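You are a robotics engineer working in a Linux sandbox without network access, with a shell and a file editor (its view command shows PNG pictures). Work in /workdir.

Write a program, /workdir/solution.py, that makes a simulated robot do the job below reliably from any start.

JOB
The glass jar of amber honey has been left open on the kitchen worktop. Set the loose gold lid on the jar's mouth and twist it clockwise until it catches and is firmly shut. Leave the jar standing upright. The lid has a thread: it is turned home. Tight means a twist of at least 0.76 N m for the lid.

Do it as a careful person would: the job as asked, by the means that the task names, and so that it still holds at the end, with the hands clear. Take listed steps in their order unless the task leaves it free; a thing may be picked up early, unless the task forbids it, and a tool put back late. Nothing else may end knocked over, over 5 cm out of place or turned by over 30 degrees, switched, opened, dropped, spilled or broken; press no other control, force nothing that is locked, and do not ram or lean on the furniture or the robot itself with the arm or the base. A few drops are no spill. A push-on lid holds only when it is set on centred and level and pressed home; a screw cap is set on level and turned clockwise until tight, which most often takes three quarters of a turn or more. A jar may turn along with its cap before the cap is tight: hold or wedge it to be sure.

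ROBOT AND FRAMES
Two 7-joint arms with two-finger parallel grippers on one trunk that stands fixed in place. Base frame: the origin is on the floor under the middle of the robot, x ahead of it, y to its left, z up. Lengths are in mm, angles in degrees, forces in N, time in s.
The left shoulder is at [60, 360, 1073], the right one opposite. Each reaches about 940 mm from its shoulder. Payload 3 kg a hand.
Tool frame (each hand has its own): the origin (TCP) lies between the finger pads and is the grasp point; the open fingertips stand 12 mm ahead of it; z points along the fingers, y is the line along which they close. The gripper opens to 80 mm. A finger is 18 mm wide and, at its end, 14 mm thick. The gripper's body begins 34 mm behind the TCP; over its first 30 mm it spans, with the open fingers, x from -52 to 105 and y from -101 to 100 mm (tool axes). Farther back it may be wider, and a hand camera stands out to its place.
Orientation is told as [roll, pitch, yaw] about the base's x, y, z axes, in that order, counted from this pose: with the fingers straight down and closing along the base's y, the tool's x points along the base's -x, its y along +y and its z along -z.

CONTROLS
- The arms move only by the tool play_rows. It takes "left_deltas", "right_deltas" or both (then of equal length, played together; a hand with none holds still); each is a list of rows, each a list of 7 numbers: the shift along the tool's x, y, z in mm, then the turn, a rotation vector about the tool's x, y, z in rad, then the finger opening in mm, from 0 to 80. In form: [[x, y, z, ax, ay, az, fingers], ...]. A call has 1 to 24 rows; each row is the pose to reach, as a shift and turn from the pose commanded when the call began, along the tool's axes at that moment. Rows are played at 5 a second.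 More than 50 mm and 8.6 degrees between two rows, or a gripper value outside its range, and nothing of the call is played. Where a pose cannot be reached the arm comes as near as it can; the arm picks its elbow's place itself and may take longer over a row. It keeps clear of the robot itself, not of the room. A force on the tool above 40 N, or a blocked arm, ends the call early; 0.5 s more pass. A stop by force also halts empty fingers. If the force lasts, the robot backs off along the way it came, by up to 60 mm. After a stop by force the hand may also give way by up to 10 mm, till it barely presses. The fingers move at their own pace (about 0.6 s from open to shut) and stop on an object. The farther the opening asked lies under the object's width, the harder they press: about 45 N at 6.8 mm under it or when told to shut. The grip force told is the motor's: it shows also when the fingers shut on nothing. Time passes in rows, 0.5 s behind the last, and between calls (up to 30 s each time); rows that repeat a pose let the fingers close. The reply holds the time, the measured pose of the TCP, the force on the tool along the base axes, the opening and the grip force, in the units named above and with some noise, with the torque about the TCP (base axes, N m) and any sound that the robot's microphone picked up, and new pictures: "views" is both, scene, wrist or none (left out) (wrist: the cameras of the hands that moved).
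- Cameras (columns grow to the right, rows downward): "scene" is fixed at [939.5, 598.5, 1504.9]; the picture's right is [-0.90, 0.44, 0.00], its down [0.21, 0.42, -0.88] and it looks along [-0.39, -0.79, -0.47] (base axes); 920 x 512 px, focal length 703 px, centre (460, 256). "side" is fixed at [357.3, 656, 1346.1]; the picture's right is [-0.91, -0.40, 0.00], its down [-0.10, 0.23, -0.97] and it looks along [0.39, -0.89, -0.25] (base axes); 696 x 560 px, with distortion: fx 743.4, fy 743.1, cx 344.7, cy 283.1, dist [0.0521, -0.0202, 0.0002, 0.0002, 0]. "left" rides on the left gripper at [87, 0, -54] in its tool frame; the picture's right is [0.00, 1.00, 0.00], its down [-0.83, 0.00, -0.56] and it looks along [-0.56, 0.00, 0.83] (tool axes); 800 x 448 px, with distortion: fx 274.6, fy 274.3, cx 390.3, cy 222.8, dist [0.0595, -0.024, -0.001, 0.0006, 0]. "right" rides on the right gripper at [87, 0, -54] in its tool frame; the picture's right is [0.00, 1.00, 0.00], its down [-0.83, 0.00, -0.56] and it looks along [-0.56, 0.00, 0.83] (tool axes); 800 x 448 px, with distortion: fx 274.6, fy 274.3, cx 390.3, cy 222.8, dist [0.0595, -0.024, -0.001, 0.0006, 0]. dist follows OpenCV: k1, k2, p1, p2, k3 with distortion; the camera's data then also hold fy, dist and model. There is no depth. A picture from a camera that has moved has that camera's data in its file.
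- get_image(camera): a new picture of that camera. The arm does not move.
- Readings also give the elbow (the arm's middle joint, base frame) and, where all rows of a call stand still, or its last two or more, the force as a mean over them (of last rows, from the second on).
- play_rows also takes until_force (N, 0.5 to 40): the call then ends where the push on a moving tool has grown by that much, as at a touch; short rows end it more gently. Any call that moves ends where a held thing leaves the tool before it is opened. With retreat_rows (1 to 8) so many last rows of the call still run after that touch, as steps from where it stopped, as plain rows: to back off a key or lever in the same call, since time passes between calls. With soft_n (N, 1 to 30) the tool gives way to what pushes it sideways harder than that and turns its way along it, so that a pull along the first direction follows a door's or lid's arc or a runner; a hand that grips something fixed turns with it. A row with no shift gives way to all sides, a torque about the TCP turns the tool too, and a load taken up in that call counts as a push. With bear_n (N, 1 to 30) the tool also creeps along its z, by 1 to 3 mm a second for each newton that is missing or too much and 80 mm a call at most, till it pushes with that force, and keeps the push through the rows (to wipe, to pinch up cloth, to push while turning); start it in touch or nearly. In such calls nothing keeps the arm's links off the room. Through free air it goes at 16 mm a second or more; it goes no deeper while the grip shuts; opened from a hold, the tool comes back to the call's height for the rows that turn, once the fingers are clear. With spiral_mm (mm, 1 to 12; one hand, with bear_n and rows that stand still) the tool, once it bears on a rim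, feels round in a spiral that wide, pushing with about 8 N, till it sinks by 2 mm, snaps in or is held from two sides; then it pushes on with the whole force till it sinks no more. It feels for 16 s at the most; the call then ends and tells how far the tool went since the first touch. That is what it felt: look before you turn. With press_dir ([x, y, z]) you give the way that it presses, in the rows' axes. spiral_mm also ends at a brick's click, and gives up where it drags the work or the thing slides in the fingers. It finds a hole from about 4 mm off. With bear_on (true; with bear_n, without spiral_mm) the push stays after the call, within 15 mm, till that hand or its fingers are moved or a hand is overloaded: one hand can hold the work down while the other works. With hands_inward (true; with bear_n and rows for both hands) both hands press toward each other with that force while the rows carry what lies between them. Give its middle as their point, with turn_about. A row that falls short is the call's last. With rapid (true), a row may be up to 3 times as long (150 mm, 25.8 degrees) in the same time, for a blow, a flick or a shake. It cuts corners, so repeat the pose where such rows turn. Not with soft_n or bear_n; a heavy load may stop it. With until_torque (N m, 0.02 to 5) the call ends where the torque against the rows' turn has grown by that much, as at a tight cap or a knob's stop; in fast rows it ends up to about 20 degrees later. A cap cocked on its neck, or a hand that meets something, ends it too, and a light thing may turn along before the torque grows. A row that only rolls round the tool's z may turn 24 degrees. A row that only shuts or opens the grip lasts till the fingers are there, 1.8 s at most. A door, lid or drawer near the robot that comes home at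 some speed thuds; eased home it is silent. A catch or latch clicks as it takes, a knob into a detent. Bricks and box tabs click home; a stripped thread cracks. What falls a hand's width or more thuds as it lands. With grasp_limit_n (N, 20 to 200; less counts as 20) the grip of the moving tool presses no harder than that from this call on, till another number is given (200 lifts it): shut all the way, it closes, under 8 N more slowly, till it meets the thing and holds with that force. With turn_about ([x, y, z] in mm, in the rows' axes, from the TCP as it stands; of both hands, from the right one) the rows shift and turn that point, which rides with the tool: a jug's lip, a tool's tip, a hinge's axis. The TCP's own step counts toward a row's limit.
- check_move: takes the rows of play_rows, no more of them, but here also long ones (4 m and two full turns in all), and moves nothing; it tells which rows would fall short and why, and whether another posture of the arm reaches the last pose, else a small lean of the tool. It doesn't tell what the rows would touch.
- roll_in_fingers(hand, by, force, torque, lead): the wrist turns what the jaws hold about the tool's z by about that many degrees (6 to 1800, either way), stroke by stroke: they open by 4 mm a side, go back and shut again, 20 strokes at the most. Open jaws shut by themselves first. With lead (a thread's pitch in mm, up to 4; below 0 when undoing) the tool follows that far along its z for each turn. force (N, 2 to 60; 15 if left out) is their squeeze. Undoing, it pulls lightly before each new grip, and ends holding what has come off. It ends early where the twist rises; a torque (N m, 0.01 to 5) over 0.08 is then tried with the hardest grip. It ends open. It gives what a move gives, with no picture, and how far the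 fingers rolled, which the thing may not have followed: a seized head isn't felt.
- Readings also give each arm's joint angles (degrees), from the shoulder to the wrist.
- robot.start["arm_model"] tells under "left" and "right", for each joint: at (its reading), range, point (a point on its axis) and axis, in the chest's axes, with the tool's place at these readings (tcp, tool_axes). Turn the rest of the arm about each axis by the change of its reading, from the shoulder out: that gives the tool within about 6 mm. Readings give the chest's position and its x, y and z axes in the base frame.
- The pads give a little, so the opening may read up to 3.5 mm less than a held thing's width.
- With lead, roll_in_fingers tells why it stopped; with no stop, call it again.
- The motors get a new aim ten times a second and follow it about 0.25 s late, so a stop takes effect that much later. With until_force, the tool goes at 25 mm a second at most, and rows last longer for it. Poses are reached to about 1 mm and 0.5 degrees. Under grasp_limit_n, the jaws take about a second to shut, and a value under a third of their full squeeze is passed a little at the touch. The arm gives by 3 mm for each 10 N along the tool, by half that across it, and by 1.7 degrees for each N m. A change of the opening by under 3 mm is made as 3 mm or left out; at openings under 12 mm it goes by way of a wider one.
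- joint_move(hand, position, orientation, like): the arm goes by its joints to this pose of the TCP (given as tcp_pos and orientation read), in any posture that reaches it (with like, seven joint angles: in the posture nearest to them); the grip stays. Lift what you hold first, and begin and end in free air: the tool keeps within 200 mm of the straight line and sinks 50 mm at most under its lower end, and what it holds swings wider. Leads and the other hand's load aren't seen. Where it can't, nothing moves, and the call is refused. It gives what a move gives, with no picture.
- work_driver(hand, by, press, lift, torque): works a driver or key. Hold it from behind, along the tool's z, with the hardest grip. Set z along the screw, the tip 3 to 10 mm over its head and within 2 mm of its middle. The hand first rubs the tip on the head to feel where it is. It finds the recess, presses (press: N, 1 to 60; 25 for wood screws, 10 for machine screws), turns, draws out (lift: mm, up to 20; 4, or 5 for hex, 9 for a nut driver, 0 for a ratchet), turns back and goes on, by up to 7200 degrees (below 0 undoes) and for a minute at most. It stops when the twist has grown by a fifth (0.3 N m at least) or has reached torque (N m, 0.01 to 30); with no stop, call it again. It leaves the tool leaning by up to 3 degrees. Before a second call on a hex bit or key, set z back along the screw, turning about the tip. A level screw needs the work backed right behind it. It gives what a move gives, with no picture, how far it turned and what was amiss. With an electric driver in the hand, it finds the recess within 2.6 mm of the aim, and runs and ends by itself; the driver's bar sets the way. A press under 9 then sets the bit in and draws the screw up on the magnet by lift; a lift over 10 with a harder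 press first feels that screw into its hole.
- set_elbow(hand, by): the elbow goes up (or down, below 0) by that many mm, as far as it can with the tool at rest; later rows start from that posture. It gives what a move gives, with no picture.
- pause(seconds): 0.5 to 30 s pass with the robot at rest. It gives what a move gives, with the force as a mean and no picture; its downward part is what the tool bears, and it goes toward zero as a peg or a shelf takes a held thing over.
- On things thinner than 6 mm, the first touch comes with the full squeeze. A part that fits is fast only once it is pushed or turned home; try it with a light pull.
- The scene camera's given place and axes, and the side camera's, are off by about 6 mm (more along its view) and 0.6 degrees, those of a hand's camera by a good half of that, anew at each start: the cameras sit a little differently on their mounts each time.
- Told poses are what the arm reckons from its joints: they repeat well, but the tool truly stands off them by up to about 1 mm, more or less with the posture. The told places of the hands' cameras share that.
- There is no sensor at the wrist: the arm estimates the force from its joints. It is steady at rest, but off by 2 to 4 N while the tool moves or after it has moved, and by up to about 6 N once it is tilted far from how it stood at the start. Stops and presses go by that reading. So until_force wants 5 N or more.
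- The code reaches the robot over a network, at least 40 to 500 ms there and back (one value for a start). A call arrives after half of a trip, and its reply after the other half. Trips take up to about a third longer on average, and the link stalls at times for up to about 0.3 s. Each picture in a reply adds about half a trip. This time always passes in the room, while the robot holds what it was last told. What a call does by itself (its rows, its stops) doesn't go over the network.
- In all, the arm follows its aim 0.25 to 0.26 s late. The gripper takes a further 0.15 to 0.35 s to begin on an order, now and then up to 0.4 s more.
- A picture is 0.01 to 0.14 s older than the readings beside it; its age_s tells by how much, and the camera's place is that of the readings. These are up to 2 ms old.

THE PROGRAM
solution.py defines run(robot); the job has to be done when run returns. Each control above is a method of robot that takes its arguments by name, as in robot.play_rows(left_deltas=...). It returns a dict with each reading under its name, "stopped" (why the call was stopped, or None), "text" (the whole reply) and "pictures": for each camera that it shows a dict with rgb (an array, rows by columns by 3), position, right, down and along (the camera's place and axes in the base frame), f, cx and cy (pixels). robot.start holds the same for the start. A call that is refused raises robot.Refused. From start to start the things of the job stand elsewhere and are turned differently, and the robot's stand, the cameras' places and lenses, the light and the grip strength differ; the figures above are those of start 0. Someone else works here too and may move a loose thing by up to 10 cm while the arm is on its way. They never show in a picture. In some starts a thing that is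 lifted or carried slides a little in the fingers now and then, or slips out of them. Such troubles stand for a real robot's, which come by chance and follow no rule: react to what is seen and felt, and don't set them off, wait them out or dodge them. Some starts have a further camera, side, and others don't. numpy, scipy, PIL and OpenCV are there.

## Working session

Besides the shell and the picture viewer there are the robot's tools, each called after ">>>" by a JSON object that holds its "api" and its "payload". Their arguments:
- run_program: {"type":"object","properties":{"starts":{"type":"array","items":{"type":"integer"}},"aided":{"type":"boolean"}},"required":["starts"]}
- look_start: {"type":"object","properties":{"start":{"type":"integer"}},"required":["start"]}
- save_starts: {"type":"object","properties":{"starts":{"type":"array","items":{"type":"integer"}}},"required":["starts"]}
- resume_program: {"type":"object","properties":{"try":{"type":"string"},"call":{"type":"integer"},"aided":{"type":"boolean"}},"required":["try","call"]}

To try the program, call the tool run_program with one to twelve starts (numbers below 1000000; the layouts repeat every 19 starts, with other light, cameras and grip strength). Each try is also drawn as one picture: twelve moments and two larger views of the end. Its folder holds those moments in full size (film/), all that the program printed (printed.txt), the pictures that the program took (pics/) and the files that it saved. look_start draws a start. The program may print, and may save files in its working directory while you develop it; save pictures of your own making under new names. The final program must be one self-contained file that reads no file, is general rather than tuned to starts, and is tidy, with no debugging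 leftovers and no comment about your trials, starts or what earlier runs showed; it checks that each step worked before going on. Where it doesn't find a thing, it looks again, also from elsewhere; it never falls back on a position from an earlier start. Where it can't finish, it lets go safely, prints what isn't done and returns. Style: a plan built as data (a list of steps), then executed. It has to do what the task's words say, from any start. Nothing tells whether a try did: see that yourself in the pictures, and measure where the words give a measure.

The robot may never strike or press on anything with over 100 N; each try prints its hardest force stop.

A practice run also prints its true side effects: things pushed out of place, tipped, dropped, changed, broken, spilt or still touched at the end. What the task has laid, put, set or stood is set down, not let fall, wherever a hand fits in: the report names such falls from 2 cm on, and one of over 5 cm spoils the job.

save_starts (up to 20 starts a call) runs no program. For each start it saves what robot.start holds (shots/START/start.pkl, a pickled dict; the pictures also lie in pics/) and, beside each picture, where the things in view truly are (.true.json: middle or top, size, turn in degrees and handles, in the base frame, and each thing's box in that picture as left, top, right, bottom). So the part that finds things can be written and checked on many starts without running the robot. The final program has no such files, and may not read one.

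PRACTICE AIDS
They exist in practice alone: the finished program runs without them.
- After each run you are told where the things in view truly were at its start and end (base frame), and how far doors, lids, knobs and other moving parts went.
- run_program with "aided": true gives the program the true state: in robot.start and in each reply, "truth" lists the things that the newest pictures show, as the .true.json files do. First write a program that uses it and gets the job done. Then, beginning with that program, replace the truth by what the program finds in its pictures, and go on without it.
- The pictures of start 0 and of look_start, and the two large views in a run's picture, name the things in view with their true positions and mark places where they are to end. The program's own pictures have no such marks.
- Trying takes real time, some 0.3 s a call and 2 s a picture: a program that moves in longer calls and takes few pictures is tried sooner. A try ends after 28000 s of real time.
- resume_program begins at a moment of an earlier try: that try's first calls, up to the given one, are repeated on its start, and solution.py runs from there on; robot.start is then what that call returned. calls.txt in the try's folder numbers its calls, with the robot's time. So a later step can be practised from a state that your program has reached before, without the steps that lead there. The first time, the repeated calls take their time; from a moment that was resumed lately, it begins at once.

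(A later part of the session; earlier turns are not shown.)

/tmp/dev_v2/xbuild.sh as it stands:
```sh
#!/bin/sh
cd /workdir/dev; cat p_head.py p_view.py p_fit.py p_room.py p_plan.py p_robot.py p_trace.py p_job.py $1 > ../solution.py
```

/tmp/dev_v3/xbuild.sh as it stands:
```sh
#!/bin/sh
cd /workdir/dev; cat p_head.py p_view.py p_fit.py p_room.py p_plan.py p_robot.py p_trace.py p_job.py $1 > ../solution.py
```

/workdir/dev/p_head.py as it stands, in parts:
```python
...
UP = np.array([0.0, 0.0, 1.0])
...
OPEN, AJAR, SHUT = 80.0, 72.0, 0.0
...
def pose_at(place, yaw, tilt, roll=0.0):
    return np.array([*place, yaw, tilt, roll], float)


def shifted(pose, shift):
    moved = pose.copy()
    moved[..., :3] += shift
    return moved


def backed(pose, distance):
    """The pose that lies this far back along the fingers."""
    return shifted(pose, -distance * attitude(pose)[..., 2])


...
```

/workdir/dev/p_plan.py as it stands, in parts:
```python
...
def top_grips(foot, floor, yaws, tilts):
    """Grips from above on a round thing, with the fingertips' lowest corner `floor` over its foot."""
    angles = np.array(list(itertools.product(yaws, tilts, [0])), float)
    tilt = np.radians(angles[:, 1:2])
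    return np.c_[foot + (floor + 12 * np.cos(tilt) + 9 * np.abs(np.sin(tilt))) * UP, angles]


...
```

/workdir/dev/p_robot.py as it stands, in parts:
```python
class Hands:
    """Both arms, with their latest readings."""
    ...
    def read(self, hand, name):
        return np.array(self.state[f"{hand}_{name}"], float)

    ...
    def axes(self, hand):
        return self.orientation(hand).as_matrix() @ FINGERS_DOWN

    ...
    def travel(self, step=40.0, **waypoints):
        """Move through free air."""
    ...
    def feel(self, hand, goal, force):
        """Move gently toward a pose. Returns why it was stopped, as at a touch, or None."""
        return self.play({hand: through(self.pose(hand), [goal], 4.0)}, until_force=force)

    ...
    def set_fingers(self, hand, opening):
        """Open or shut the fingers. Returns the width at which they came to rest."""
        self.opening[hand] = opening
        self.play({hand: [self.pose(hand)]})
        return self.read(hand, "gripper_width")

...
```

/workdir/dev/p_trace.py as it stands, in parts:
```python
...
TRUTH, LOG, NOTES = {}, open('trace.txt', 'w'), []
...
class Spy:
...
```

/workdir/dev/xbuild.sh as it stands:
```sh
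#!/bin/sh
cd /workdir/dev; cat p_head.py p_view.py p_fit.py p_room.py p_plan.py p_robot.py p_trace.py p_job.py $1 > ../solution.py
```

```bash
cd /workdir/runs; sed -n '130,161p;236,335p' 030_start1/trace.txt | grep -v '^twist' | sed 's/E \[.*J/J/' | cut -c1-240
```

```text
  SEE see jar [725.9 -60.  909.2] sure 0.65 err [-0.1 -1.  -0.8] tilt 0 yaw -179.0 jaryaw -179.0 axis [0. 0.] rel [-0.3  0.   0. ]
   258.6 right [730.6 -78.6 962.2 -75.1 -81.6  -0.1] err [-0.5  0.5  0.2 -0.1  0.4 -0.1] F [ 0.9  0.9 -1.4] Tz -0.05 0.63 w 80.0 0.1 J [ 2 52  6 75 74 89 54] 
  SEE see jar's [726.5 -60.5 909.1] sure 0.92 err [ 0.5 -1.5 -0.9] tilt 0 yaw -179.0 jaryaw -179.0 axis [0. 0.] rel [ 0.6 -0.5 -0.2]
   260.2 right [728.3 -65.4 959.2 -74.7 -82.1   0.2] err [ 0.5 -0.2 -0.6  0.3 -0.1  0.2] F [ 3.5 -0.2 -2.4] Tz -0.05 0.8 w 80.0 0.0 J [ 3 52  7 74 74 89 53] 
   261.9 right [728.3 -65.5 959.6 -74.7 -82.2   0.1] err [ 0.  -0.1  0.4 -0.  -0.1 -0. ] F [ 1.9  0.1 -2.1] Tz -0.06 0.72 w 67.2 47.4 J [ 3 52  7 74 74 89 53] 
  SEE see jar's [727.2 -61.2 909.3] sure 0.86 err [ 1.2 -2.2 -0.7] tilt 0 yaw -179.0 jaryaw -179.0 axis [0. 0.] rel [ 0.6 -0.8  0.3]
== bring the lid over the jar
   264.9 left  [630.8 141.6 999.7 -45.3  21.6   0.1] err [-0.5  0.7 -1.2 -0.3 -0.4  0.1] F [1.9 0.2 0.1] Tz -0.05 0.71 w 80.0 0.1 J [ 25   8  -5 126  21  28 -42] 
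  SEE see lid [653.3 119.4 909.2] sure 0.88 err [ 3.3  0.4 -0.8] tilt 0 yaw 68.0 jaryaw -179.0 axis [0. 0.] rel [-73.9 180.7  -0.1]
   269.7 left  [653.5 119.  927.2 -45.   22.1   0. ] err [ 0.2 -0.4  0.5  0.   0.1  0. ] F [-0.5 -0.7  0.1] Tz 0.01 0.7 w 80.0 0.1 J [ 24  20  -1 121  26  20 -45] 
   271.4 left  [653.5 119.  927.3 -45.   22.1   0. ] err [0.  0.  0.1 0.  0.  0. ] F [-0.4 -0.7  0.1] Tz 0.01 0.7 w 58.4 47.1 J [ 24  20  -1 121  26  20 -45] 
   275.0 left  [ 727.3  -60.8 1035.2  -49.8   22.    -0.1] err [ 0.1  0.4 -0.1  0.2 -0.1 -0.1] F [ 1.8  0.2 -1.6] Tz -0.08 0.7 w 58.4 46.8 J [ 34  35  -3  79  13  45 -26] 
== set the lid on the mouth
  SEE see lid [ 725.8  -60.9 1017.7] sure 0.85 err [ 0.8 -0.9 -0.3] tilt 0 yaw 63.0 jaryaw -179.0 axis [-0.2  0.6] rel [ -1.4   0.4 108.3]
   276.7 left  [ 728.3  -61.3 1025.9  -49.8   22.    -0.1] err [-0.4 -0.1  0.   0.   0.   0. ] F [ 1.4  1.5 -1.3] Tz 0.09 0.71 w 58.4 47.0 J [ 34  36  -3  80  13  44 -26] 
  SEE see lid [ 727.1  -61.4 1008. ] sure 0.9 err [ 1.1 -1.4 -1. ] tilt 0 yaw 64.0 jaryaw -179.0 axis [0.5 0.6] rel [-0.  -0.2 98.7]
   278.6 left  [ 728.5  -61.1 1015.7  -49.8   22.1    0. ] err [0.2 0.2 5.3 0.  0.1 0.1] F [ 2.3 -0.8 -1. ] Tz 0.2 0.68 w 58.2 46.0 J [ 34  37  -3  80  13  43 -26] stopped in row 4 (left hand): the force on the tool changed by as much as wa
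  SEE see lid [727.2 -60.8 997.6] sure 0.89 err [ 0.2 -1.8 -0.4] tilt 0 yaw 61.0 jaryaw -179.0 axis [0.4 0.7] rel [ 0.1  0.5 88.3]
== see that the lid sits level
   280.0 left  [ 728.6  -61.  1015.7  -49.9   22.     0.1] err [ 0.1  0.1 94.5 -0.1 -0.1  0.1] F [1.4 0.8 0.4] Tz 0.06 0.78 w 58.2 45.9 J [ 34  37  -3  80  12  43 -26] stopped in row 3 (left hand): the force on the tool changed by as much a
   281.2 left  [ 728.6  -60.9 1015.7  -49.8   22.     0.2] err [0.  0.1 0.  0.  0.  0.1] F [ 2.9  0.4 -1.2] Tz 0.07 0.67 w 72.2 0.0 J [ 34  37  -3  80  12  43 -26] 
  SEE see lid [727.2 -60.5 997.5] sure 0.9 err [ 1.2 -1.5 -0.5] tilt 0 yaw 61.0 jaryaw -179.0 axis [1.1 0.9] rel [ 0.1  0.8 88.2]
== turn the lid until it catches
   283.1 left  [ 727.2  -61.8 1006.5  -30.2   22.1   -0.3] err [ 0.  -0.6 -0.3 -0.2  0.1 -0.3] F [ 1.8 -0.3 -0.4] Tz 0.1 0.67 w 72.2 0.1 J [ 41  37 -11  82   9  39  -2] 
   284.8 left  [ 728.   -60.2 1006.8  -30.1   22.2   -0.2] err [0.8 1.6 0.3 0.1 0.1 0.1] F [ 2.7 -0.2  0.4] Tz 0.11 0.72 w 58.6 47.3 J [ 41  37 -11  82   9  39  -2] 
   289.0 left  [ 726.5  -61.2 1005.9  -99.9   22.1   -0.3] err [-0.7  0.  -0.9  0.1  0.1 -0.3] F [-0.6  4.3  6.6] Tz 0.0 0.58 w 58.6 46.9 J [ 20  47  13  62  12  65 -76] 
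   290.4 left  [ 726.4  -61.1 1005.8  -99.9   22.2   -0.3] err [-0.1  0.1 -0.1 -0.   0.1  0. ] F [ 0.8  0.4 -1.7] Tz -0.03 0.58 w 71.6 0.1 J [ 20  47  13  62  12  65 -76] 
   293.6 left  [ 727.   -62.6 1002.2  -30.2   22.     0.1] err [-0.2 -1.4 -4.6 -0.2  0.   0.1] F [ 1.4 -1.3  0.5] Tz 0.1 0.61 w 71.6 0.1 J [40 37 -9 82  6 39 -1] 
   295.5 left  [ 728.2  -60.9 1002.8  -30.    22.     0.2] err [1.2 1.7 0.6 0.1 0.  0.1] F [1.8 0.9 0. ] Tz 0.15 0.74 w 58.0 47.1 J [40 37 -9 82  6 39 -1] 
   299.2 left  [ 727.4  -61.7 1002.1  -85.4   22.3    0.1] err [ 0.2 -0.5 -4.7 14.6  0.3  0.1] F [ 1.9  1.6 -0.2] Tz 0.03 0.66 w 58.0 46.8 J [ 20  43  13  71  12  55 -62] stopped in row 16 (left hand): the torque grew by the amount asked; t
   300.2 left  [ 727.2  -61.9 1002.1  -85.4   22.3    0.1] err [-0.2 -0.2  0.   0.   0.   0. ] F [ 2.1  0.5 -0.2] Tz 0.0 0.61 w 72.0 0.1 J [ 20  43  13  71  12  55 -62] 
== tighten the lid
   368.4 left  [ 727.7  -61.2 1010.2  -46.5   22.1   -0.1] err [ 0.1 -0.2  0.6  0.4  0.  -0.1] F [0.9 4.  2.5] Tz 0.06 0.62 w 57.8 47.1 J [ 30  37   2  81   7  41 -20] 
   369.8 left  [ 727.7  -61.  1010.1  -49.2   22.3   -0.2] err [ 0.1 -0.   0.6  0.1  0.2 -0.2] F [-0.3  2.5  4.2] Tz 0.04 0.66 w 57.8 46.9 J [ 29  37   4  81   7  41 -23] 
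   371.2 left  [ 727.6  -61.1 1010.1  -52.    22.1    0.1] err [-0.  -0.1  0.7 -0.2  0.   0.1] F [1.7 0.  4.9] Tz 0.02 0.76 w 57.8 46.4 J [ 28  37   4  81   8  42 -26] 
   372.6 left  [ 727.8  -60.9 1010.   -54.    21.9    0.1] err [ 0.2  0.1  0.8  0.2 -0.2  0.1] F [0.7 2.5 4.7] Tz 0.12 0.73 w 57.8 46.4 J [ 27  37   5  80   8  43 -28] 
   374.0 left  [ 727.6  -61.  1010.   -56.7   22.1    0.1] err [ 0.   0.   0.9 -0.1  0.   0.1] F [2.3 3.4 7.1] Tz 0.01 0.64 w 57.8 46.3 J [ 26  37   6  80   8  43 -31] 
   375.4 left  [ 727.5  -60.9 1009.9  -59.    22.1    0.2] err [-0.   0.1  0.9 -0.1  0.   0.2] F [4.4 3.4 8.7] Tz -0.06 0.66 w 57.8 46.1 J [ 25  38   7  79   8  44 -34] 
   376.8 left  [ 727.4  -60.9 1009.7  -61.5   22.3   -0.1] err [-0.1  0.2  0.8 -0.2  0.2 -0.1] F [ 2.6  2.4 11.8] Tz 0.06 0.56 w 57.8 45.8 J [ 24  38   8  79   9  45 -37] 
   378.2 left  [ 727.3  -61.  1009.7  -63.5   22.3    0. ] err [-0.2  0.1  1.   0.3  0.2  0. ] F [ 1.6  2.7 13.9] Tz -0.01 0.61 w 57.8 46.5 J [ 24  38   9  78   9  45 -39] 
   379.6 left  [ 727.5  -61.2 1009.7  -66.3   21.8    0. ] err [ 0.  -0.1  1.1 -0.1 -0.2  0. ] F [-1.8  2.7 13.1] Tz -0.11 0.61 w 57.8 46.3 J [ 23  39  10  77   9  47 -42] 
   380.9 left  [ 727.4  -61.2 1009.6  -68.9   21.9   -0.2] err [-0.  -0.1  1.1 -0.3 -0.1 -0.2] F [-2.7  4.4 14.6] Tz 0.0 0.6 w 57.8 46.4 J [ 22  39  11  76   9  48 -44] 
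   382.3 left  [ 727.3  -61.1 1009.5  -70.7   22.2    0. ] err [-0.1 -0.   1.1  0.3  0.2  0. ] F [-0.3  2.4 16.1] Tz 0.15 0.71 w 57.8 46.5 J [ 22  39  12  76  10  48 -47] 
   383.7 left  [ 727.3  -61.4 1009.5  -73.7   21.9   -0.1] err [-0.1 -0.3  1.3 -0.3 -0.1 -0.1] F [-1.   3.8 16.9] Tz 0.13 0.56 w 57.8 46.5 J [ 21  40  12  75   9  50 -50] 
   385.1 left  [ 727.3  -61.3 1009.3  -75.8   22.2    0.1] err [-0.1 -0.2  1.2  0.1  0.2  0.1] F [-0.9  3.3 20.3] Tz 0.03 0.78 w 57.8 46.2 J [ 20  40  13  75  10  51 -52] 
   386.5 left  [ 727.3  -61.2 1009.2  -78.3   22.3    0.2] err [-0.1 -0.1  1.2 -0.   0.3  0.2] F [-1.2  3.4 22.9] Tz -0.07 0.68 w 57.8 45.9 J [ 20  41  14  74  10  52 -54] 
   387.9 left  [ 727.4  -61.  1009.1  -80.7   22.     0.1] err [ 0.1  0.1  1.3  0.  -0.   0.1] F [-1.2  2.7 23.8] Tz -0.04 0.76 w 57.8 46.1 J [ 19  42  14  72   9  53 -56] 
   389.3 left  [ 727.3  -61.  1009.   -82.8   22.    -0.2] err [-0.   0.2  1.3  0.3 -0.  -0.2] F [-1.3  2.2 25.5] Tz 0.11 0.71 w 57.8 45.8 J [ 19  42  15  71   9  55 -58] 
   390.7 left  [ 727.2  -61.2 1009.   -85.6   22.     0.1] err [-0.1 -0.   1.4 -0.  -0.   0.1] F [-4.3  3.8 27.6] Tz 0.3 0.57 w 57.8 46.0 J [ 18  43  16  70   9  56 -61] 
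   392.1 left  [ 727.4  -61.1 1008.9  -87.6   22.1   -0.1] err [ 0.1  0.1  1.4  0.3  0.1 -0.1] F [-3.8  2.7 29.8] Tz 0.57 0.49 w 57.8 46.0 J [ 18  44  16  69   9  57 -63] 
   393.5 left  [ 727.4  -61.2 1008.7  -90.1   21.9   -0.1] err [ 0.2 -0.   1.4  0.2 -0.1 -0.1] F [-4.1  2.6 31.9] Tz 0.5 0.36 w 57.8 46.4 J [ 18  44  17  68   9  59 -65] 
   394.9 left  [ 727.2  -61.1 1008.3  -92.3   22.3    0.3] err [-0.   0.1  1.1  0.5  0.3  0.3] F [-3.6  2.7 33.8] Tz 0.6 0.3 w 57.8 46.7 J [ 17  45  17  67   9  60 -68] 
   396.3 left  [ 727.3  -61.2 1008.2  -94.9   22.1    0.2] err [0.1 0.  1.1 0.2 0.1 0.2] F [-5.5  5.4 36. ] Tz 0.87 0.15 w 57.8 46.0 J [ 17  46  18  65   8  62 -70] 
   397.7 left  [ 727.5  -61.6 1007.4  -97.8   21.8   -0.3] err [ 0.3 -0.4  0.4 -0.2 -0.2 -0.3] F [-7.1  4.2 36.9] Tz 0.88 0.01 w 57.8 47.0 J [ 17  47  18  62   8  64 -72] 
   398.7 left  [ 727.7  -61.7 1005.4  -99.1   21.7    0.2] err [ 0.5 -0.5 -1.4  0.9 -0.3  0.2] F [-0.4  2.   2.4] Tz 0.31 0.67 w 58.0 47.3 J [ 17  47  19  63   8  64 -73] stopped in row 3 (left hand): the force on the tool passed its limit 
Could not tighten the lid: the turn was stopped
== see that the lid sits level
   399.9 left  [ 727.6  -61.6 1005.3  -99.2   21.8    0.3] err [-0.1  0.1 84.1 -0.1  0.1  0.1] F [2.2 0.3 0.3] Tz 0.38 0.68 w 58.0 47.0 J [ 17  47  19  63   8  64 -73] stopped in row 3 (left hand): the force on the tool changed by as much a
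   401.1 left  [ 727.5  -61.7 1005.2  -99.2   21.8    0.2] err [-0.1 -0.1 -0.1 -0.  -0.  -0.1] F [ 1.4  0.1 -0.9] Tz 0.32 0.74 w 72.0 0.1 J [ 17  47  19  63   8  64 -73] 
  SEE see lid [728.1 -61.5 994.5] sure 0.89 err [ 0.1 -0.5 -1.5] tilt 0 yaw 162.0 jaryaw 178.0 axis [-0.2  1.7] rel [ 1.  -0.3 85.1]
== turn the lid until it catches
   404.5 left  [ 727.9  -61.1 1007.1  -30.1   21.8   -0.1] err [ 0.7  0.1  0.3 -0.1 -0.2 -0.1] F [ 0.8  1.2 -1.4] Tz -0.13 0.78 w 72.0 0.0 J [35 37 -4 82  2 40  1] 
   406.0 left  [ 728.2  -60.8 1007.1  -30.1   21.8    0. ] err [ 0.3  0.3  0.   0.  -0.   0.1] F [ 1.3  3.1 -1.1] Tz -0.07 0.73 w 58.6 46.9 J [35 37 -4 82  2 40  1] 
   407.0 left  [ 728.3  -60.9 1007.1  -32.    22.    -0. ] err [ 1.1  0.3  0.3 68.   0.  -0. ] F [-1.   0.5 -0.8] Tz -0.38 1.06 w 58.6 46.6 J [34 36 -3 82  2 39 -1] stopped in row 2 (left hand): the torque grew by the amount asked; the comm
   408.0 left  [ 728.2  -61.2 1007.1  -31.5   22.     0.2] err [-0.1 -0.3  0.   0.5  0.   0.2] F [ 1.6 -0.2 -2. ] Tz -0.1 0.68 w 71.6 0.1 J [35 36 -3 82  2 39  0] 
== tighten the lid
   409.0 left  [ 728.1  -61.3 1007.1  -29.9   22.     0.2] err [ 0.9 -0.1  0.3  0.1  0.   0.2] F [ 2.3  0.4 -0.8] Tz -0.15 0.68 w 71.6 0.0 J [35 37 -4 82  2 39  2] 
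   412.8 left  [ 728.2  -60.8 1006.9  -29.9   22.    -0.1] err [ 0.1  0.5 -0.2 -0.  -0.  -0.3] F [ 0.9  0.  -1. ] Tz 0.04 0.65 w 58.6 46.9 J [35 36 -4 82  2 39  2] 
   414.2 left  [ 728.5  -60.9 1006.8  -31.1   22.1    0. ] err [ 0.3 -0.1 -0.1  1.3  0.1  0.1] F [4.  1.8 0.2] Tz 0.78 -0.04 w 58.6 46.7 J [35 37 -3 82  2 39  0] 
   415.6 left  [ 727.6  -60.2 1006.9  -34.3   22.1    0. ] err [-0.5  0.6  0.   0.5  0.1  0.1] F [ 0.6  3.9 -1.4] Tz 0.83 -0.21 w 58.6 47.2 J [33 36 -2 83  3 39 -4] 
   417.0 left  [ 727.6  -60.4 1007.1  -37.5   21.7   -0.1] err [-0.5  0.4  0.2 -0.4 -0.3 -0. ] F [ 1.1  2.7 -0.9] Tz 0.83 -0.22 w 58.6 46.8 J [32 36  0 82  3 40 -8] 
   418.4 left  [ 727.8  -60.4 1007.3  -39.3   22.2   -0.1] err [-0.3  0.5  0.4  0.3  0.2 -0. ] F [-0.8  3.4 -1.4] Tz 0.84 -0.28 w 58.4 45.8 J [ 31  36   1  82   4  39 -10] 
   419.8 left  [ 728.5  -61.5 1007.2  -43.    21.8    0. ] err [ 0.5 -0.6  0.3 -1.  -0.2  0.1] F [ 0.  3. -1.] Tz 0.37 0.26 w 58.0 43.6 J [ 30  37   2  81   4  40 -14] 
   421.1 left  [ 728.4  -61.4 1007.2  -44.3   22.     0. ] err [ 0.4 -0.5  0.3  0.1 -0.   0.1] F [-0.5  3.2 -2. ] Tz 0.5 0.17 w 57.8 44.0 J [ 29  37   3  81   5  40 -16] 
   422.5 left  [ 728.   -61.1 1007.2  -45.9   22.2   -0.1] err [ 0.1 -0.2  0.3  0.9  0.2 -0. ] F [1.1 0.5 0.2] Tz 0.88 -0.25 w 57.8 43.1 J [ 28  37   4  82   5  40 -18] 
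   423.9 left  [ 727.9  -60.8 1007.4  -49.    22.1   -0.2] err [-0.   0.1  0.5  0.3  0.1 -0.1] F [3.2 0.3 2.5] Tz 1.06 -0.46 w 57.8 42.4 J [ 27  37   5  81   6  41 -22] 
   425.1 left  [ 727.4  -61.5 1005.   -51.    22.1   -0.2] err [-0.5 -0.7 -2.4 -2.   0.   0. ] F [ 0.7  0.9 -0.7] Tz 0.03 0.58 w 71.6 0.0 J [ 27  37   6  81   6  41 -24] 
released 1.18 1.1
  SEE see lid [728.4 -61.9 994.3] sure 0.88 err [ 0.4 -0.9 -1.7] tilt 0 yaw 158.0 jaryaw 177.0 axis [0.2 0.3] rel [ 1.2 -0.6 84.9]
== let go of the jar
   428.5 left  [ 727.5  -61.4 1005.2  -51.    22.1   -0.2] err [0.  0.  0.1 0.  0.  0. ] F [ 0.7  0.9 -0.8] Tz 0.03 0.54 w 79.8 0.0 J [ 27  37   6  81   6  41 -24] 
   432.1 left  [ 574.6  249.5 1180.1  -25.    19.9   -0.2] err [-0.4 -0.5  0.9  0.  -0.1 -0.2] F [ 1.1 -1.  -0.9] Tz -0.1 0.59 w 79.8 0.1 J [ 10 -17   1 127   7  51 -18] 
   433.1 right [729.4 -67.9 959.7 -78.2 -82.2   0.1] err [ 0.   0.   0.   0.1  0.  -0. ] F [ 2.4  0.2 -2.3] Tz -0.1 0.6 w 80.0 0.0 J [ 2 50  7 78 77 85 52] 
   438.5 right [ 575.4 -198.9 1178.6  -24.4  -29.     0.1] err [  0.4  51.1  -0.6 -49.4 -49.    0.1] F [ 1.3 -0.1 -1.7] Tz 0.08 0.26 w 80.0 0.0 J [  1  12  10  86  15 105  37] 
   441.7 right [ 574.2 -250.  1179.5   25.2   20.    -0.4] err [-0.8  0.   0.3  0.2  0.  -0.4] F [ 1.2 -0.2  0.2] Tz 0.05 -0.01 w 80.0 0.1 J [  4 -17   6 127   8  51 -19] 
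== see that the shut jar stands
  SEE done lid [728.1 -62.9 993.8] sure 0.83 err [ 0.1 -1.9 -2.2] tilt 0 yaw 158.0 jaryaw 177.0 axis [0. 0.] rel [ 0.9 -1.7 84.5]
```

View /workdir/runs/030_start1/film.png

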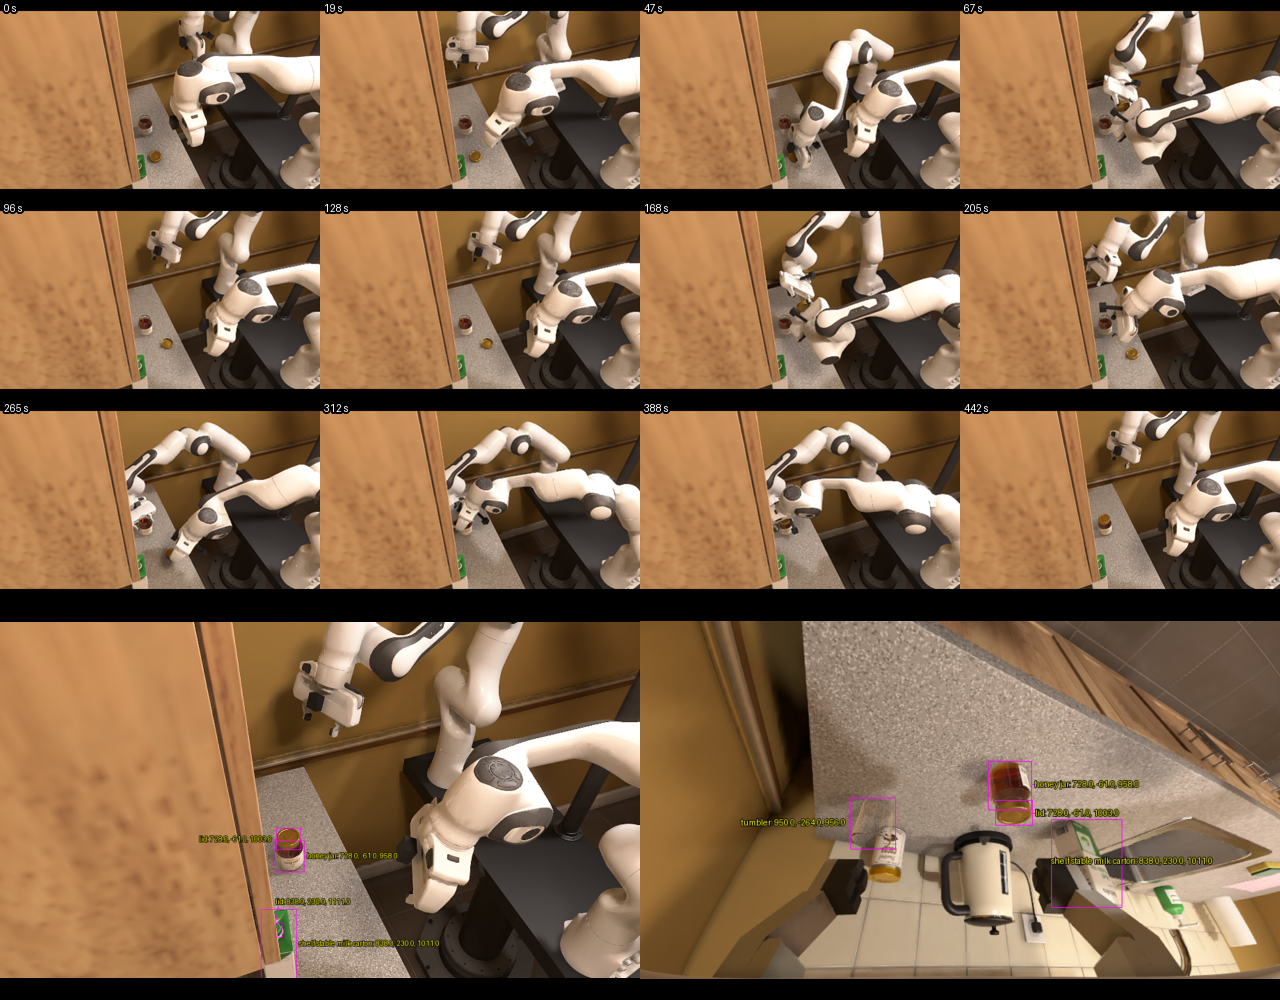

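```bash
cd /workdir/runs; grep -l "held thing left" */printed.txt */trace.txt 2>/dev/null | cut -d/ -f1 | sort -u | tr '\n' ' '; echo; ls -d *_start1 *_start13 *_start14 *_start2 | tr '\n' ' '; echo; sed -n '15,45p;62,90p' 030_start2/trace.txt | sed 's/E \[.*J/J/' | cut -c1-170
cd /workdir/dev; cat > x_lid3.py <<'EOF'

def run(robot):
    r = Spy(robot); h = Hands(r); hand = 'left'
    def lid(tag):
        r.get_image(camera=hand); t = TRUTH['lid']
        print(tag, round(h.state['time_s'], 1), np.round((np.array(t['centre']) - h.read(hand, 'tcp_pos')) @ h.axes(hand), 1), t['tilt'], h.read(hand, 'gripper_width'), h.read(hand, 'finger_force'), end=' | ')
        return t
    t = TRUTH['lid']
    g = top_grips(np.r_[t['centre'][:2], 910], 3, [0], [0])[0]
    h.travel(left=[shifted(g, [-60, 0, 260]), backed(g, 80)])
    h.feel('left', g, 10); h.set_fingers('left', SHUT); lid('grip')
    up = shifted(g, [-40, 0, 200]); offer = pose_at([g[0] - 60, 0, 1140], 90, -90, 45)
    try:
        h.travel(25, left=[up]); lid('up')
        for k in range(3): h.state.update(r.pause(seconds=3)); lid('rest')
        h.travel(25, left=[(up + offer) / 2]); lid('half')
        h.travel(25, left=[offer]); lid('offer')
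        for k in range(5): h.state.update(r.pause(seconds=3)); lid('rest')
        h.travel(25, left=[up]); lid('up')
        h.travel(25, left=[shifted(g, 10 * UP)]); lid('down')
    except Setback as e: print('LOST', e)
    h.set_fingers('left', OPEN)
EOF
./xbuild.sh x_lid3.py
```

```text
010_start2 015_start2 018_start7 019_start16 019_start17 020_start103 021_start18 021_start7 024_start202 024_start207 026_start13 027_start13 027_start7 028_start315 028_start338 029_start315 030_start1 030_start13 030_start14 
007_start14 008_start1 008_start2 009_start13 009_start14 010_start2 011_start1 012_start2 014_start2 015_start2 016_start2 018_start13 018_start14 019_start2 021_start1 025_start1 026_start1 026_start13 027_start13 030_start1 030_start13 030_start14 030_start2 
== find the jar and the lid
  SEE find jar [ 799.7 -132.2  909.1] sure 0.61 err [ 0.7 -1.2 -0.9] tilt 0 yaw -152.0 jaryaw -152.0 axis [0. 0.] rel 
  SEE find lid [732.4  71.4 909.1] sure 0.9 err [ 2.4  0.4 -0.9] tilt 0 yaw 90.0 jaryaw -152.0 axis [0. 0.] rel 
== see that the lid lies right side up on the worktop
turnover right [732.4  71.4 926.4   0.   20.    0. ] [655.   60.  924.1  45.    0.    0. ]
    39.0 right [ 705.2   70.9 1001.2   -0.1   20.    -0.2] err [ 0.2 -0.5 -0.4 -0.1  0.  -0.2] F [-0.7 -0.4 -2.8] Tz 0.04 -0.08 w 80.1 0.1 J [ 22  38  18  80 -30  50  52]
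  SEE see lid [731.6  71.6 909.1] sure 0.86 err [ 1.6  0.6 -0.9] tilt 0 yaw 90.0 jaryaw -152.0 axis [0. 0.] rel [-68.1 203.8   0. ]
    41.1 right [ 705.2   70.8 1001.6   -0.1   20.    -0.1] err [ 0.  -0.1  0.4 -0.1 -0.   0.1] F [-0.8 -0.3 -2.5] Tz 0.04 -0.08 w 0.0 25.7 J [ 22  38  18  80 -30  50  52]
    45.5 right [727.4  72.1 938.4  -0.1  20.   -0.2] err [-5.5  0.5 15.7 -0.1  0.  -0.2] F [ 0.7  0.1 -3. ] Tz 0.17 -0.06 w 0.0 26.9 J [ 23  46  16  75 -31  47  52] stopp
probe 14.965129115171294
    46.6 right [721.5  71.4 954.2  -0.1  20.1   0.4] err [ 0.2 -0.2 -0.4 -0.1  0.1  0.4] F [-0.4 -1.2 -3.1] Tz 0.13 -0.04 w 0.0 26.0 J [ 23  44  16  77 -31  47  52] 
    48.4 right [721.5  71.5 954.2  -0.1  20.    0.4] err [ 0.   0.1  0.  -0.  -0.1  0. ] F [-0.4 -1.4 -3.1] Tz 0.13 -0.04 w 79.5 0.0 J [ 23  44  16  77 -31  47  52] 
    50.7 right [731.   71.3 926.6  -0.1  20.   -0.2] err [-0.6 -0.3  0.2 -0.1  0.  -0.2] F [-1.9  0.8 -1.6] Tz 0.1 -0.11 w 79.5 0.0 J [ 24  48  15  74 -31  46  52] 
    52.5 right [730.9  71.4 926.7  -0.1  20.   -0.2] err [-0.1  0.1  0.1  0.   0.   0. ] F [-1.9  0.8 -1.6] Tz 0.1 -0.11 w 58.5 35.5 J [ 24  48  15  74 -31  46  52] 
    58.0 right [ 670.6   20.9 1130.2  -62.6  -42.8   31.5] err [ 15.6  20.9  -8.9  27.4  27.2 -13.5] F [-1.4  0.5 -3. ] Tz -0.03 -0.03 w 58.5 35.5 J [-8 22 38 96 44 48 50
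    60.3 right [ 655.     0.6 1139.2  -89.3  -69.4   44.8] err [ 0.   0.6  0.1  0.7  0.6 -0.2] F [-1.5  1.2 -5.3] Tz 0.1 -0.27 w 58.0 33.9 J [-22  17  49 110  89  42  13]
    66.1 left  [ 642.2  119.7 1144.1   73.5  -74.3   38.7] err [-12.8  21.3   5.  -16.5  15.7  -6.3] F [ 3.3 -3.5 -1.3] Tz -0.57 0.06 w 80.1 0.1 J [ -3  27   8  88  66 10
    67.8 left  [ 655.4   98.8 1139.4   89.8  -90.2   44.6] err [ 0.4  0.4  0.3 -0.2 -0.2 -0.4] F [ 1.9 -3.2 -2.2] Tz -0.31 0.05 w 80.1 0.0 J [ -3  17  10 110  92  83  98]
    72.7 left  [ 654.8   18.2 1139.8   89.8  -90.1   45.1] err [-0.2 -0.2  0.7 -0.2 -0.1  0.1] F [ 2.9 -2.8 -0.4] Tz -0.3 0.0 w 80.1 0.1 J [  2  19  14 106  95  75  99] 
    74.6 left  [ 654.8   18.5 1140.1   89.7  -90.2   45.1] err [ 0.   0.3  0.3 -0.  -0.1 -0. ] F [ 2.7 -2.7 -0.1] Tz -0.34 0.0 w 58.5 36.2 J [  2  19  14 106  95  75  99]
    75.9 right [ 655.2    0.6 1139.   -89.7  -69.7   44.8] err [ 0.   0.1 -0.1 -0.3 -0.3  0. ] F [ 0.   1.6 -3.7] Tz -0.22 0.1 w 79.8 0.2 J [-22  17  49 110  89  42  13] 
    77.2 right [ 645.   -38.1 1148.8  -89.7  -69.7   44.8] err [-0.3 -0.5  0.   0.3  0.3 -0.2] F [-0.6  1.4 -1.4] Tz -0.35 -0.2 w 79.8 0.0 J [-26  10  48 115  90  48  14]
    78.1 right [ 645.   -37.9 1148.7  -89.7  -69.7   44.8] err [ 0.   0.2 -0.1  0.   0.   0. ] F [-0.6  1.1 -1.9] Tz -0.36 -0.22 w 79.8 0.0 J [-26  10  48 115  90  48  14
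    83.8 right [ 574.5 -209.1 1178.5   -5.9   -4.1   12.3] err [ -0.5  40.9  -0.6 -30.9 -24.1  12.3] F [-1.1  1.7 -0.5] Tz -0.27 0.07 w 79.8 0.1 J [-37  -7  47 109  19  7
    86.2 right [ 575.  -250.5 1179.2   25.    20.2   -0.2] err [ 0.  -0.5  0.1  0.   0.2 -0.2] F [ 0.  -0.2 -2.7] Tz -0.39 -0.09 w 79.8 0.0 J [-30 -22  37 126  24  54 -30
    88.0 right [ 574.8 -250.  1178.8   25.3   20.1   -0.4] err [0. 0. 0. 0. 0. 0.] F [ 0.7 -0.8 -0.1] Tz -0.22 -0.03 w 79.8 0.0 J [ -2 -18  11 127  11  51 -21] 
    93.5 left  [655.   60.1 990.1  45.3   0.3   0.2] err [ 0.   0.1 48.   0.3  0.3  0.2] F [0.  0.1 0.9] Tz 0.17 0.01 w 58.5 36.0 J [25 25  2 96 -1 59 73] 
    94.8 left  [654.6  60.8 941.3  44.9  -0.1   0. ] err [-0.4  0.8 -0.8 -0.1 -0.1  0. ] F [ 0.3  0.  -0.2] Tz -0.05 0.0 w 58.5 36.1 J [25 28  2 99 -1 53 72] 
    96.8 left  [654.3  60.5 925.   44.9   0.1   0. ] err [-0.3 -0.3  3.9  0.   0.2  0. ] F [-0.3 -0.8  4.7] Tz 0.15 -0.06 w 58.5 36.4 J [ 25  29   2 100  -1  51  72] 
    98.5 left  [654.1  60.3 925.   44.9   0.2   0. ] err [-0.2 -0.2  0.   0.   0.1  0. ] F [ 1.8 -1.6 -0.9] Tz 0.1 -0.04 w 80.1 0.0 J [ 25  29   2 100  -1  51  72] 
   103.6 left  [ 576.7  251.6 1175.6  -25.2   19.9   -0.5] err [ 1.7  1.6 -3.5 -0.2 -0.1 -0.5] F [ 0.2 -0.1 -0.5] Tz -0.1 -0.1 w 80.1 0.1 J [ 23 -17 -12 127   2  50 -15] 
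  SEE find jar [ 799.7 -132.2  909.2] sure 0.62 err [ 0.7 -1.2 -0.8] tilt 0 yaw -152.0 jaryaw -152.0 axis [0. 0.] rel 
  SEE find lid [655.6  60.3 909.2] sure 0.92 err [ 1.6 -0.7 -0.8] tilt 180 yaw -144.0 jaryaw -152.0 axis [0. 0.] rel 
== see that the lid lies right side up on the worktop
turnover right [655.6  60.3 925.5   0.   10.    0. ] [657.  120.  924.2  60.    0.    0. ]
   142.1 right [ 641.8   60.3 1004.7    0.1   10.     0. ] err [ 0.1 -0.   0.4  0.1 -0.   0. ] F [-0.4  0.1 -1. ] Tz -0.06 -0.03 w 79.8 0.0 J [ 20  31  20  89 -20  55  48
  SEE see lid [656.4  60.8 909.2] sure 0.97 err [ 2.4 -0.2 -0.8] tilt 180 yaw -144.0 jaryaw -152.0 axis [0. 0.] rel [-143.3  193.     0. ]
   144.5 right [ 642.1   60.7 1005.1    0.1   10.     0.1] err [0.3 0.4 0.4 0.  0.  0.1] F [-0.1  0.4 -0.9] Tz -0.07 -0.08 w 0.0 27.9 J [ 20  31  20  89 -20  55  48] 
   149.9 right [657.3  61.4 926.5  -0.3  10.    0.1] err [ 0.2  0.6  4.9 -0.3  0.   0.1] F [ 1.8  0.7 -1.2] Tz -0.02 -0.09 w 0.0 27.9 J [ 22  38  18  88 -22  48  50] stop
probe 3.9505849097673718
   151.1 right [650.9  60.1 955.2   0.1  10.    0.1] err [-0.3 -0.7  0.1  0.1  0.   0.1] F [ 0.7  1.2 -1.3] Tz -0.12 -0.08 w 0.0 28.3 J [ 21  35  18  90 -21  51  48] 
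   152.8 right [650.9  60.1 955.    0.1   9.9   0. ] err [ 0.   0.  -0.2 -0.  -0.1 -0.1] F [ 0.7  1.2 -1.8] Tz -0.11 -0.07 w 80.1 0.0 J [ 21  35  18  90 -21  51  48] 
   155.1 right [656.1  60.7 925.5   0.1   9.9   0. ] err [-0.3 -0.1 -0.   0.1 -0.1  0. ] F [-0.4  1.4  1.1] Tz -0.1 -0.02 w 80.1 0.0 J [ 22  38  18  89 -22  48  49] 
   157.0 right [656.4  60.9 925.3   0.1  10.2   0. ] err [ 0.3  0.2 -0.2  0.   0.3 -0. ] F [-0.6  2.4  0.2] Tz -0.11 -0.07 w 58.5 36.2 J [ 22  38  17  89 -22  48  49] 
   162.5 right [ 652.    18.8 1130.   -62.6  -52.5   31.2] err [ -5.   18.8  -9.2  27.4  27.5 -13.8] F [-0.1 -1.8 -2.7] Tz -0.05 0.05 w 58.5 35.6 J [-5 21 32 97 55 58 41]
   164.8 right [ 658.2   -0.3 1139.2  -90.   -79.7   45.1] err [ 1.2 -0.3  0.  -0.   0.3  0.1] F [-1.   0.1 -2.8] Tz -0.04 -0.05 w 58.5 35.7 J [-17  19  41 108  90  55  1
   170.5 left  [ 644.   119.9 1145.1   73.4  -74.1   38.8] err [-13.   22.5   5.9 -16.6  15.9  -6.2] F [ 0.7 -2.3 -0.3] Tz -0.13 -0.09 w 80.1 0.0 J [  0  28   5  87  67 1
   172.2 left  [ 657.3   96.6 1138.7   90.   -90.5   44.9] err [ 0.3 -0.8 -0.5 -0.  -0.5 -0.1] F [ 2.9 -3.1 -1. ] Tz -0.25 -0.13 w 80.1 0.0 J [  0  17   7 110  93  84  98
   177.0 left  [ 657.    17.8 1139.4   90.   -89.9   44.9] err [ 0.   0.4  0.2  0.   0.1 -0.1] F [ 3.7 -3.6 -0.6] Tz -0.5 -0.19 w 80.1 0.1 J [  5  19  11 106  96  76  99]
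   178.8 left  [ 656.4   18.  1139.5   89.8  -90.1   44.8] err [-0.6  0.2  0.1 -0.3 -0.2 -0.1] F [ 1.6 -4.4  1.7] Tz -0.33 -0.27 w 58.0 35.6 J [  5  19  11 106  96  76  9
   180.1 right [ 657.5   -0.5 1139.8  -90.   -79.6   45.1] err [-0.4 -0.5  1.   0.   0.   0. ] F [-1.6  0.1 -2.8] Tz -0.43 -0.13 w 79.5 0.2 J [-17  19  41 108  90  55  10
   181.4 right [ 651.5  -39.4 1143.4  -89.9  -80.2   45.2] err [-0.6 -0.  -0.7  0.1 -0.2  0.2] F [-2.4 -0.8 -4.3] Tz -0.46 -0.17 w 79.5 0.0 J [-21  16  39 112  90  60  10
   182.4 right [ 651.5  -39.2 1143.3  -90.   -80.3   45.1] err [ 0.   0.2 -0.1 -0.1 -0.1 -0.1] F [-2.4 -0.8 -4.3] Tz -0.44 -0.18 w 79.5 0.1 J [-21  16  39 112  90  60  10
   187.9 right [ 577.3 -205.  1179.4   -9.4   -9.9   13.3] err [  0.3  45.    0.2 -34.4 -29.9  13.3] F [ 0.4 -0.9 -1.4] Tz -0.63 0.07 w 79.5 0.0 J [-25  -2  36 104  17  8
   190.4 right [ 576.9 -250.4 1179.3   25.4   19.9    0. ] err [-0.1 -0.4  0.1  0.4 -0.1  0. ] F [ 0.5 -1.2 -2.4] Tz -0.58 -0.03 w 79.5 0.1 J [-24 -20  31 126  20  53 -28
   192.1 right [ 576.6 -250.8 1179.    25.3   20.    -0.2] err [0. 0. 0. 0. 0. 0.] F [-1.  -0.4 -0.5] Tz -0.61 -0.06 w 79.5 0.0 J [  2 -17   8 127   9  51 -20] 
   197.6 left  [657.4 120.4 966.5  60.   -0.1   0. ] err [ 0.4  0.4 24.3  0.  -0.1  0. ] F [-1.1  1.   1. ] Tz 0.18 -0.17 w 57.7 34.6 J [ 23  22  -2 104   1  54  81] 
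   198.7 left  [656.3 119.9 942.2  60.    0.3   0.3] err [-0.7 -0.1  0.   0.   0.3  0.3] F [1.3 0.  0. ] Tz 0.13 -0.21 w 57.7 34.5 J [ 24  24  -2 105   0  51  82] 
   200.9 left  [656.7 120.  927.5  60.    0.1   0. ] err [ 0.4  0.1  6.3 -0.  -0.2 -0.3] F [ 1.2  0.2 -0.8] Tz 0.15 -0.2 w 57.7 34.4 J [ 23  26  -2 105   1  49  82] stopp
   202.2 left  [656.7 120.  927.4  60.    0.2   0. ] err [ 0.   0.  -0.1  0.   0.1  0. ] F [ 1.1 -0.1 -0.7] Tz 0.14 -0.18 w 79.8 0.0 J [ 23  26  -2 105   1  49  82] 
```

>>> {"api": "run_program", "payload": {"starts": [1,13,14,2], "aided": true}}

```text
start 1: the program ran to its end; ended at 26 s after 14 calls; force stops 0; side effects: none; picture: runs/031_start1/film.png
truly, at the start (base frame, mm): honey jar middle [726.0, -59.0, 958.0], turned -179.0 degrees; lid middle [838.0, 230.0, 1111.0], turned -100.0 degrees; shelf stable milk carton middle [838.0, 230.0, 1011.0], turned -100.0 degrees; lid middle [730.0, 106.0, 917.0], turned 90.0 degrees; kettle lid middle [1029.0, 65.0, 1125.0], turned to -0.0 degrees (shut 0.0, open 82.0); kettle switch middle [931.0, 12.0, 948.0], turned to 0.0 degrees (shut 0.0, open 14.0)
truly, at the end (base frame, mm): honey jar middle [726.0, -59.0, 958.0], turned -179.0 degrees; lid middle [671.0, 88.0, 917.0], turned 123.0 degrees; lid middle [838.0, 230.0, 1111.0], turned -100.0 degrees; shelf stable milk carton middle [838.0, 230.0, 1011.0], turned -100.0 degrees; kettle switch middle [931.0, 12.0, 948.0], turned to 0.0 degrees (shut 0.0, open 14.0); kettle lid middle [1029.0, 65.0, 1125.0], turned to -0.0 degrees (shut 0.0, open 82.0); kettle middle [1028.0, 37.0, 1024.0], turned -90.0 degrees; kettle base middle [1028.0, 68.0, 921.0], turned -90.0 degrees
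truly, parts that move: kettle lid turns from 0 (shut) to 82 (open) degrees: -0 at the start, -0 to -0 on the way, -0 at the end; kettle switch turns from 0 (shut) to 14 (open) degrees: 0 at the start, 0 to 0 on the way, 0 at the end
grip 9.1 [-0.1 -1.   7.2] 0 58.6 47.2 | up 11.8 [-0.4 -0.6  8.3] 0 57.8 43.9 | rest 15.6 [-0.2 -0.7  8.2] 0 57.8 44.5 | rest 19.3 [-0.2 -0.7  8.2] 0 57.8 43.6 | rest 23.1 [-0.2 -0.7  8.2] 0 57.8 43.8 | LOST a hand fell short of its goal

start 13: the program ran to its end; ended at 30 s after 15 calls; force stops 0; side effects: honey/cap was dropped, not set down; picture: runs/031_start13/film.png
truly, at the start (base frame, mm): honey jar middle [748.0, -163.0, 958.0], turned -29.0 degrees; lid middle [788.0, 230.0, 1111.0], turned -100.0 degrees; lid middle [680.0, 90.0, 917.0], turned 90.0 degrees; shelf stable milk carton middle [788.0, 230.0, 1011.0], turned -100.0 degrees; kettle lid middle [979.0, 65.0, 1125.0], turned to -0.0 degrees (shut 0.0, open 82.0); kettle switch middle [881.0, 12.0, 948.0], turned to 0.0 degrees (shut 0.0, open 14.0)
truly, at the end (base frame, mm): honey jar middle [748.0, -163.0, 958.0], turned -29.0 degrees; lid middle [788.0, 230.0, 1111.0], turned -100.0 degrees; shelf stable milk carton middle [788.0, 230.0, 1011.0], turned -100.0 degrees; kettle switch middle [881.0, 12.0, 948.0], turned to 0.0 degrees (shut 0.0, open 14.0); kettle lid middle [979.0, 65.0, 1125.0], turned to -0.0 degrees (shut 0.0, open 82.0); kettle middle [978.0, 37.0, 1024.0], turned -90.0 degrees; kettle base middle [978.0, 68.0, 921.0], turned -90.0 degrees
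truly, parts that move: kettle lid turns from 0 (shut) to 82 (open) degrees: -0 at the start, -0 to -0 on the way, -0 at the end; kettle switch turns from 0 (shut) to 14 (open) degrees: 0 at the start, 0 to 0 on the way, 0 at the end
grip 8.9 [-0.2 -0.6  8.1] 0 58.6 39.1 | up 12.1 [ 0.3 -0.1  8. ] 0 58.6 39.2 | rest 16.3 [ 0.4 -0.2  7.9] 0 58.6 38.8 | rest 20.4 [ 0.4 -0.2  7.9] 0 58.6 39.3 | rest 24.6 [ 0.4 -0.2  7.9] 0 58.6 39.8 | LOST a hand fell short of its goal

start 14: the program ran to its end; ended at 61 s after 31 calls; force stops 0; side effects: none; picture: runs/031_start14/film.png
truly, at the start (base frame, mm): honey jar middle [755.0, -7.0, 958.0], turned -153.0 degrees; lid middle [738.0, 230.0, 1111.0], turned -100.0 degrees; shelf stable milk carton middle [738.0, 230.0, 1011.0], turned -100.0 degrees; kettle lid middle [928.0, 65.0, 1125.0], turned to -0.0 degrees (shut 0.0, open 82.0); lid middle [571.0, 40.0, 917.0], turned 90.0 degrees; tumbler middle [791.0, -330.0, 956.0], turned 90.0 degrees; kettle switch middle [831.0, 13.0, 948.0], turned to 0.0 degrees (shut 0.0, open 14.0); kettle middle [928.0, 37.0, 1024.0], turned -90.0 degrees
truly, at the end (base frame, mm): honey jar middle [755.0, -7.0, 958.0], turned -153.0 degrees; lid middle [570.0, 40.0, 917.0], turned 90.0 degrees; kettle switch middle [831.0, 13.0, 948.0], turned to 0.0 degrees (shut 0.0, open 14.0); shelf stable milk carton middle [738.0, 230.0, 1011.0], turned -100.0 degrees; lid middle [738.0, 230.0, 1111.0], turned -100.0 degrees; kettle base middle [928.0, 68.0, 921.0], turned -90.0 degrees; kettle middle [928.0, 37.0, 1024.0], turned -90.0 degrees; kettle lid middle [928.0, 65.0, 1125.0], turned to -0.0 degrees (shut 0.0, open 82.0); tumbler middle [791.0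, -330.0, 956.0], turned 90.0 degrees; kitchen unit cupboard door middle [527.0, -65.0, 510.0], turned to 0.0 degrees (shut 0.0, open 94.0)
truly, parts that move: kettle lid turns from 0 (shut) to 82 (open) degrees: -0 at the start, -0 to -0 on the way, -0 at the end; kettle switch turns from 0 (shut) to 14 (open) degrees: 0 at the start, 0 to 0 on the way, 0 at the end; kitchen unit cupboard door turns from 0 (shut) to 94 (open) degrees: 0 at the start, 0 to 0 on the way, 0 at the end
grip 9.7 [ 0.7 -0.1  8.4] 0 58.7 35.0 | up 12.6 [ 1.4 -0.4  7.3] 0 58.7 35.1 | rest 16.5 [0.6 0.6 7.7] 0 58.7 34.8 | rest 20.4 [0.6 0.6 7.8] 0 58.7 35.3 | rest 24.3 [0.5 0.6 7.7] 0 58.7 35.4 | half 27.8 [1.9 0.8 8.3] 49 58.7 35.2 | offer 31.3 [2.8 0.1 8.6] 90 58.7 35.1 | rest 35.2 [2.8 0.3 8.6] 90 58.7 35.4 | rest 39.1 [2.8 0.3 8.6] 90 58.7 34.7 | rest 43.0 [2.8 0.3 8.6] 90 58.7 35.1 | rest 46.9 [2.8 0.3 8.6] 90 58.7 34.8 | rest 50.8 [2.8 0.3 8.6] 90 58.7 34.8 | up 56.5 [1.  0.1 8.8] 0 58.7 35.2 | down 59.2 [0.5 0.5 8.2] 0 58.7 34.9 |

start 2: the program ran to its end; ended at 28 s after 14 calls; force stops 0; side effects: none; picture: runs/031_start2/film.png
truly, at the start (base frame, mm): honey jar middle [799.0, -131.0, 958.0], turned -152.0 degrees; lid middle [838.0, 180.0, 1111.0], turned -100.0 degrees; shelf stable milk carton middle [838.0, 180.0, 1011.0], turned -100.0 degrees; lid middle [730.0, 71.0, 917.0], turned 90.0 degrees
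truly, at the end (base frame, mm): honey jar middle [799.0, -131.0, 958.0], turned -152.0 degrees; lid middle [838.0, 180.0, 1111.0], turned -100.0 degrees; lid middle [720.0, 53.0, 917.0], turned 52.0 degrees; shelf stable milk carton middle [838.0, 180.0, 1011.0], turned -100.0 degrees; kettle switch middle [931.0, -37.0, 948.0], turned to 0.0 degrees (shut 0.0, open 14.0); kettle lid middle [1028.0, 15.0, 1125.0], turned to -0.0 degrees (shut 0.0, open 82.0); kettle middle [1028.0, -13.0, 1024.0], turned -90.0 degrees; kettle base middle [1028.0, 18.0, 921.0], turned -90.0 degrees
truly, parts that move: kettle switch turns from 0 (shut) to 14 (open) degrees: 0 at the start, 0 to 0 on the way, 0 at the end; kettle lid turns from 0 (shut) to 82 (open) degrees: -0 at the start, -0 to -0 on the way, -0 at the end
grip 9.4 [0.1 0.2 8.7] 0 58.5 36.0 | up 12.6 [ 0.  -0.3  8.4] 0 58.5 36.1 | rest 16.6 [ 0.2 -0.3  8.1] 0 58.5 36.1 | rest 20.7 [ 0.2 -0.3  8.1] 0 58.5 36.4 | rest 24.8 [ 0.2 -0.3  8.1] 0 58.5 35.7 | LOST a hand fell short of its goal
```

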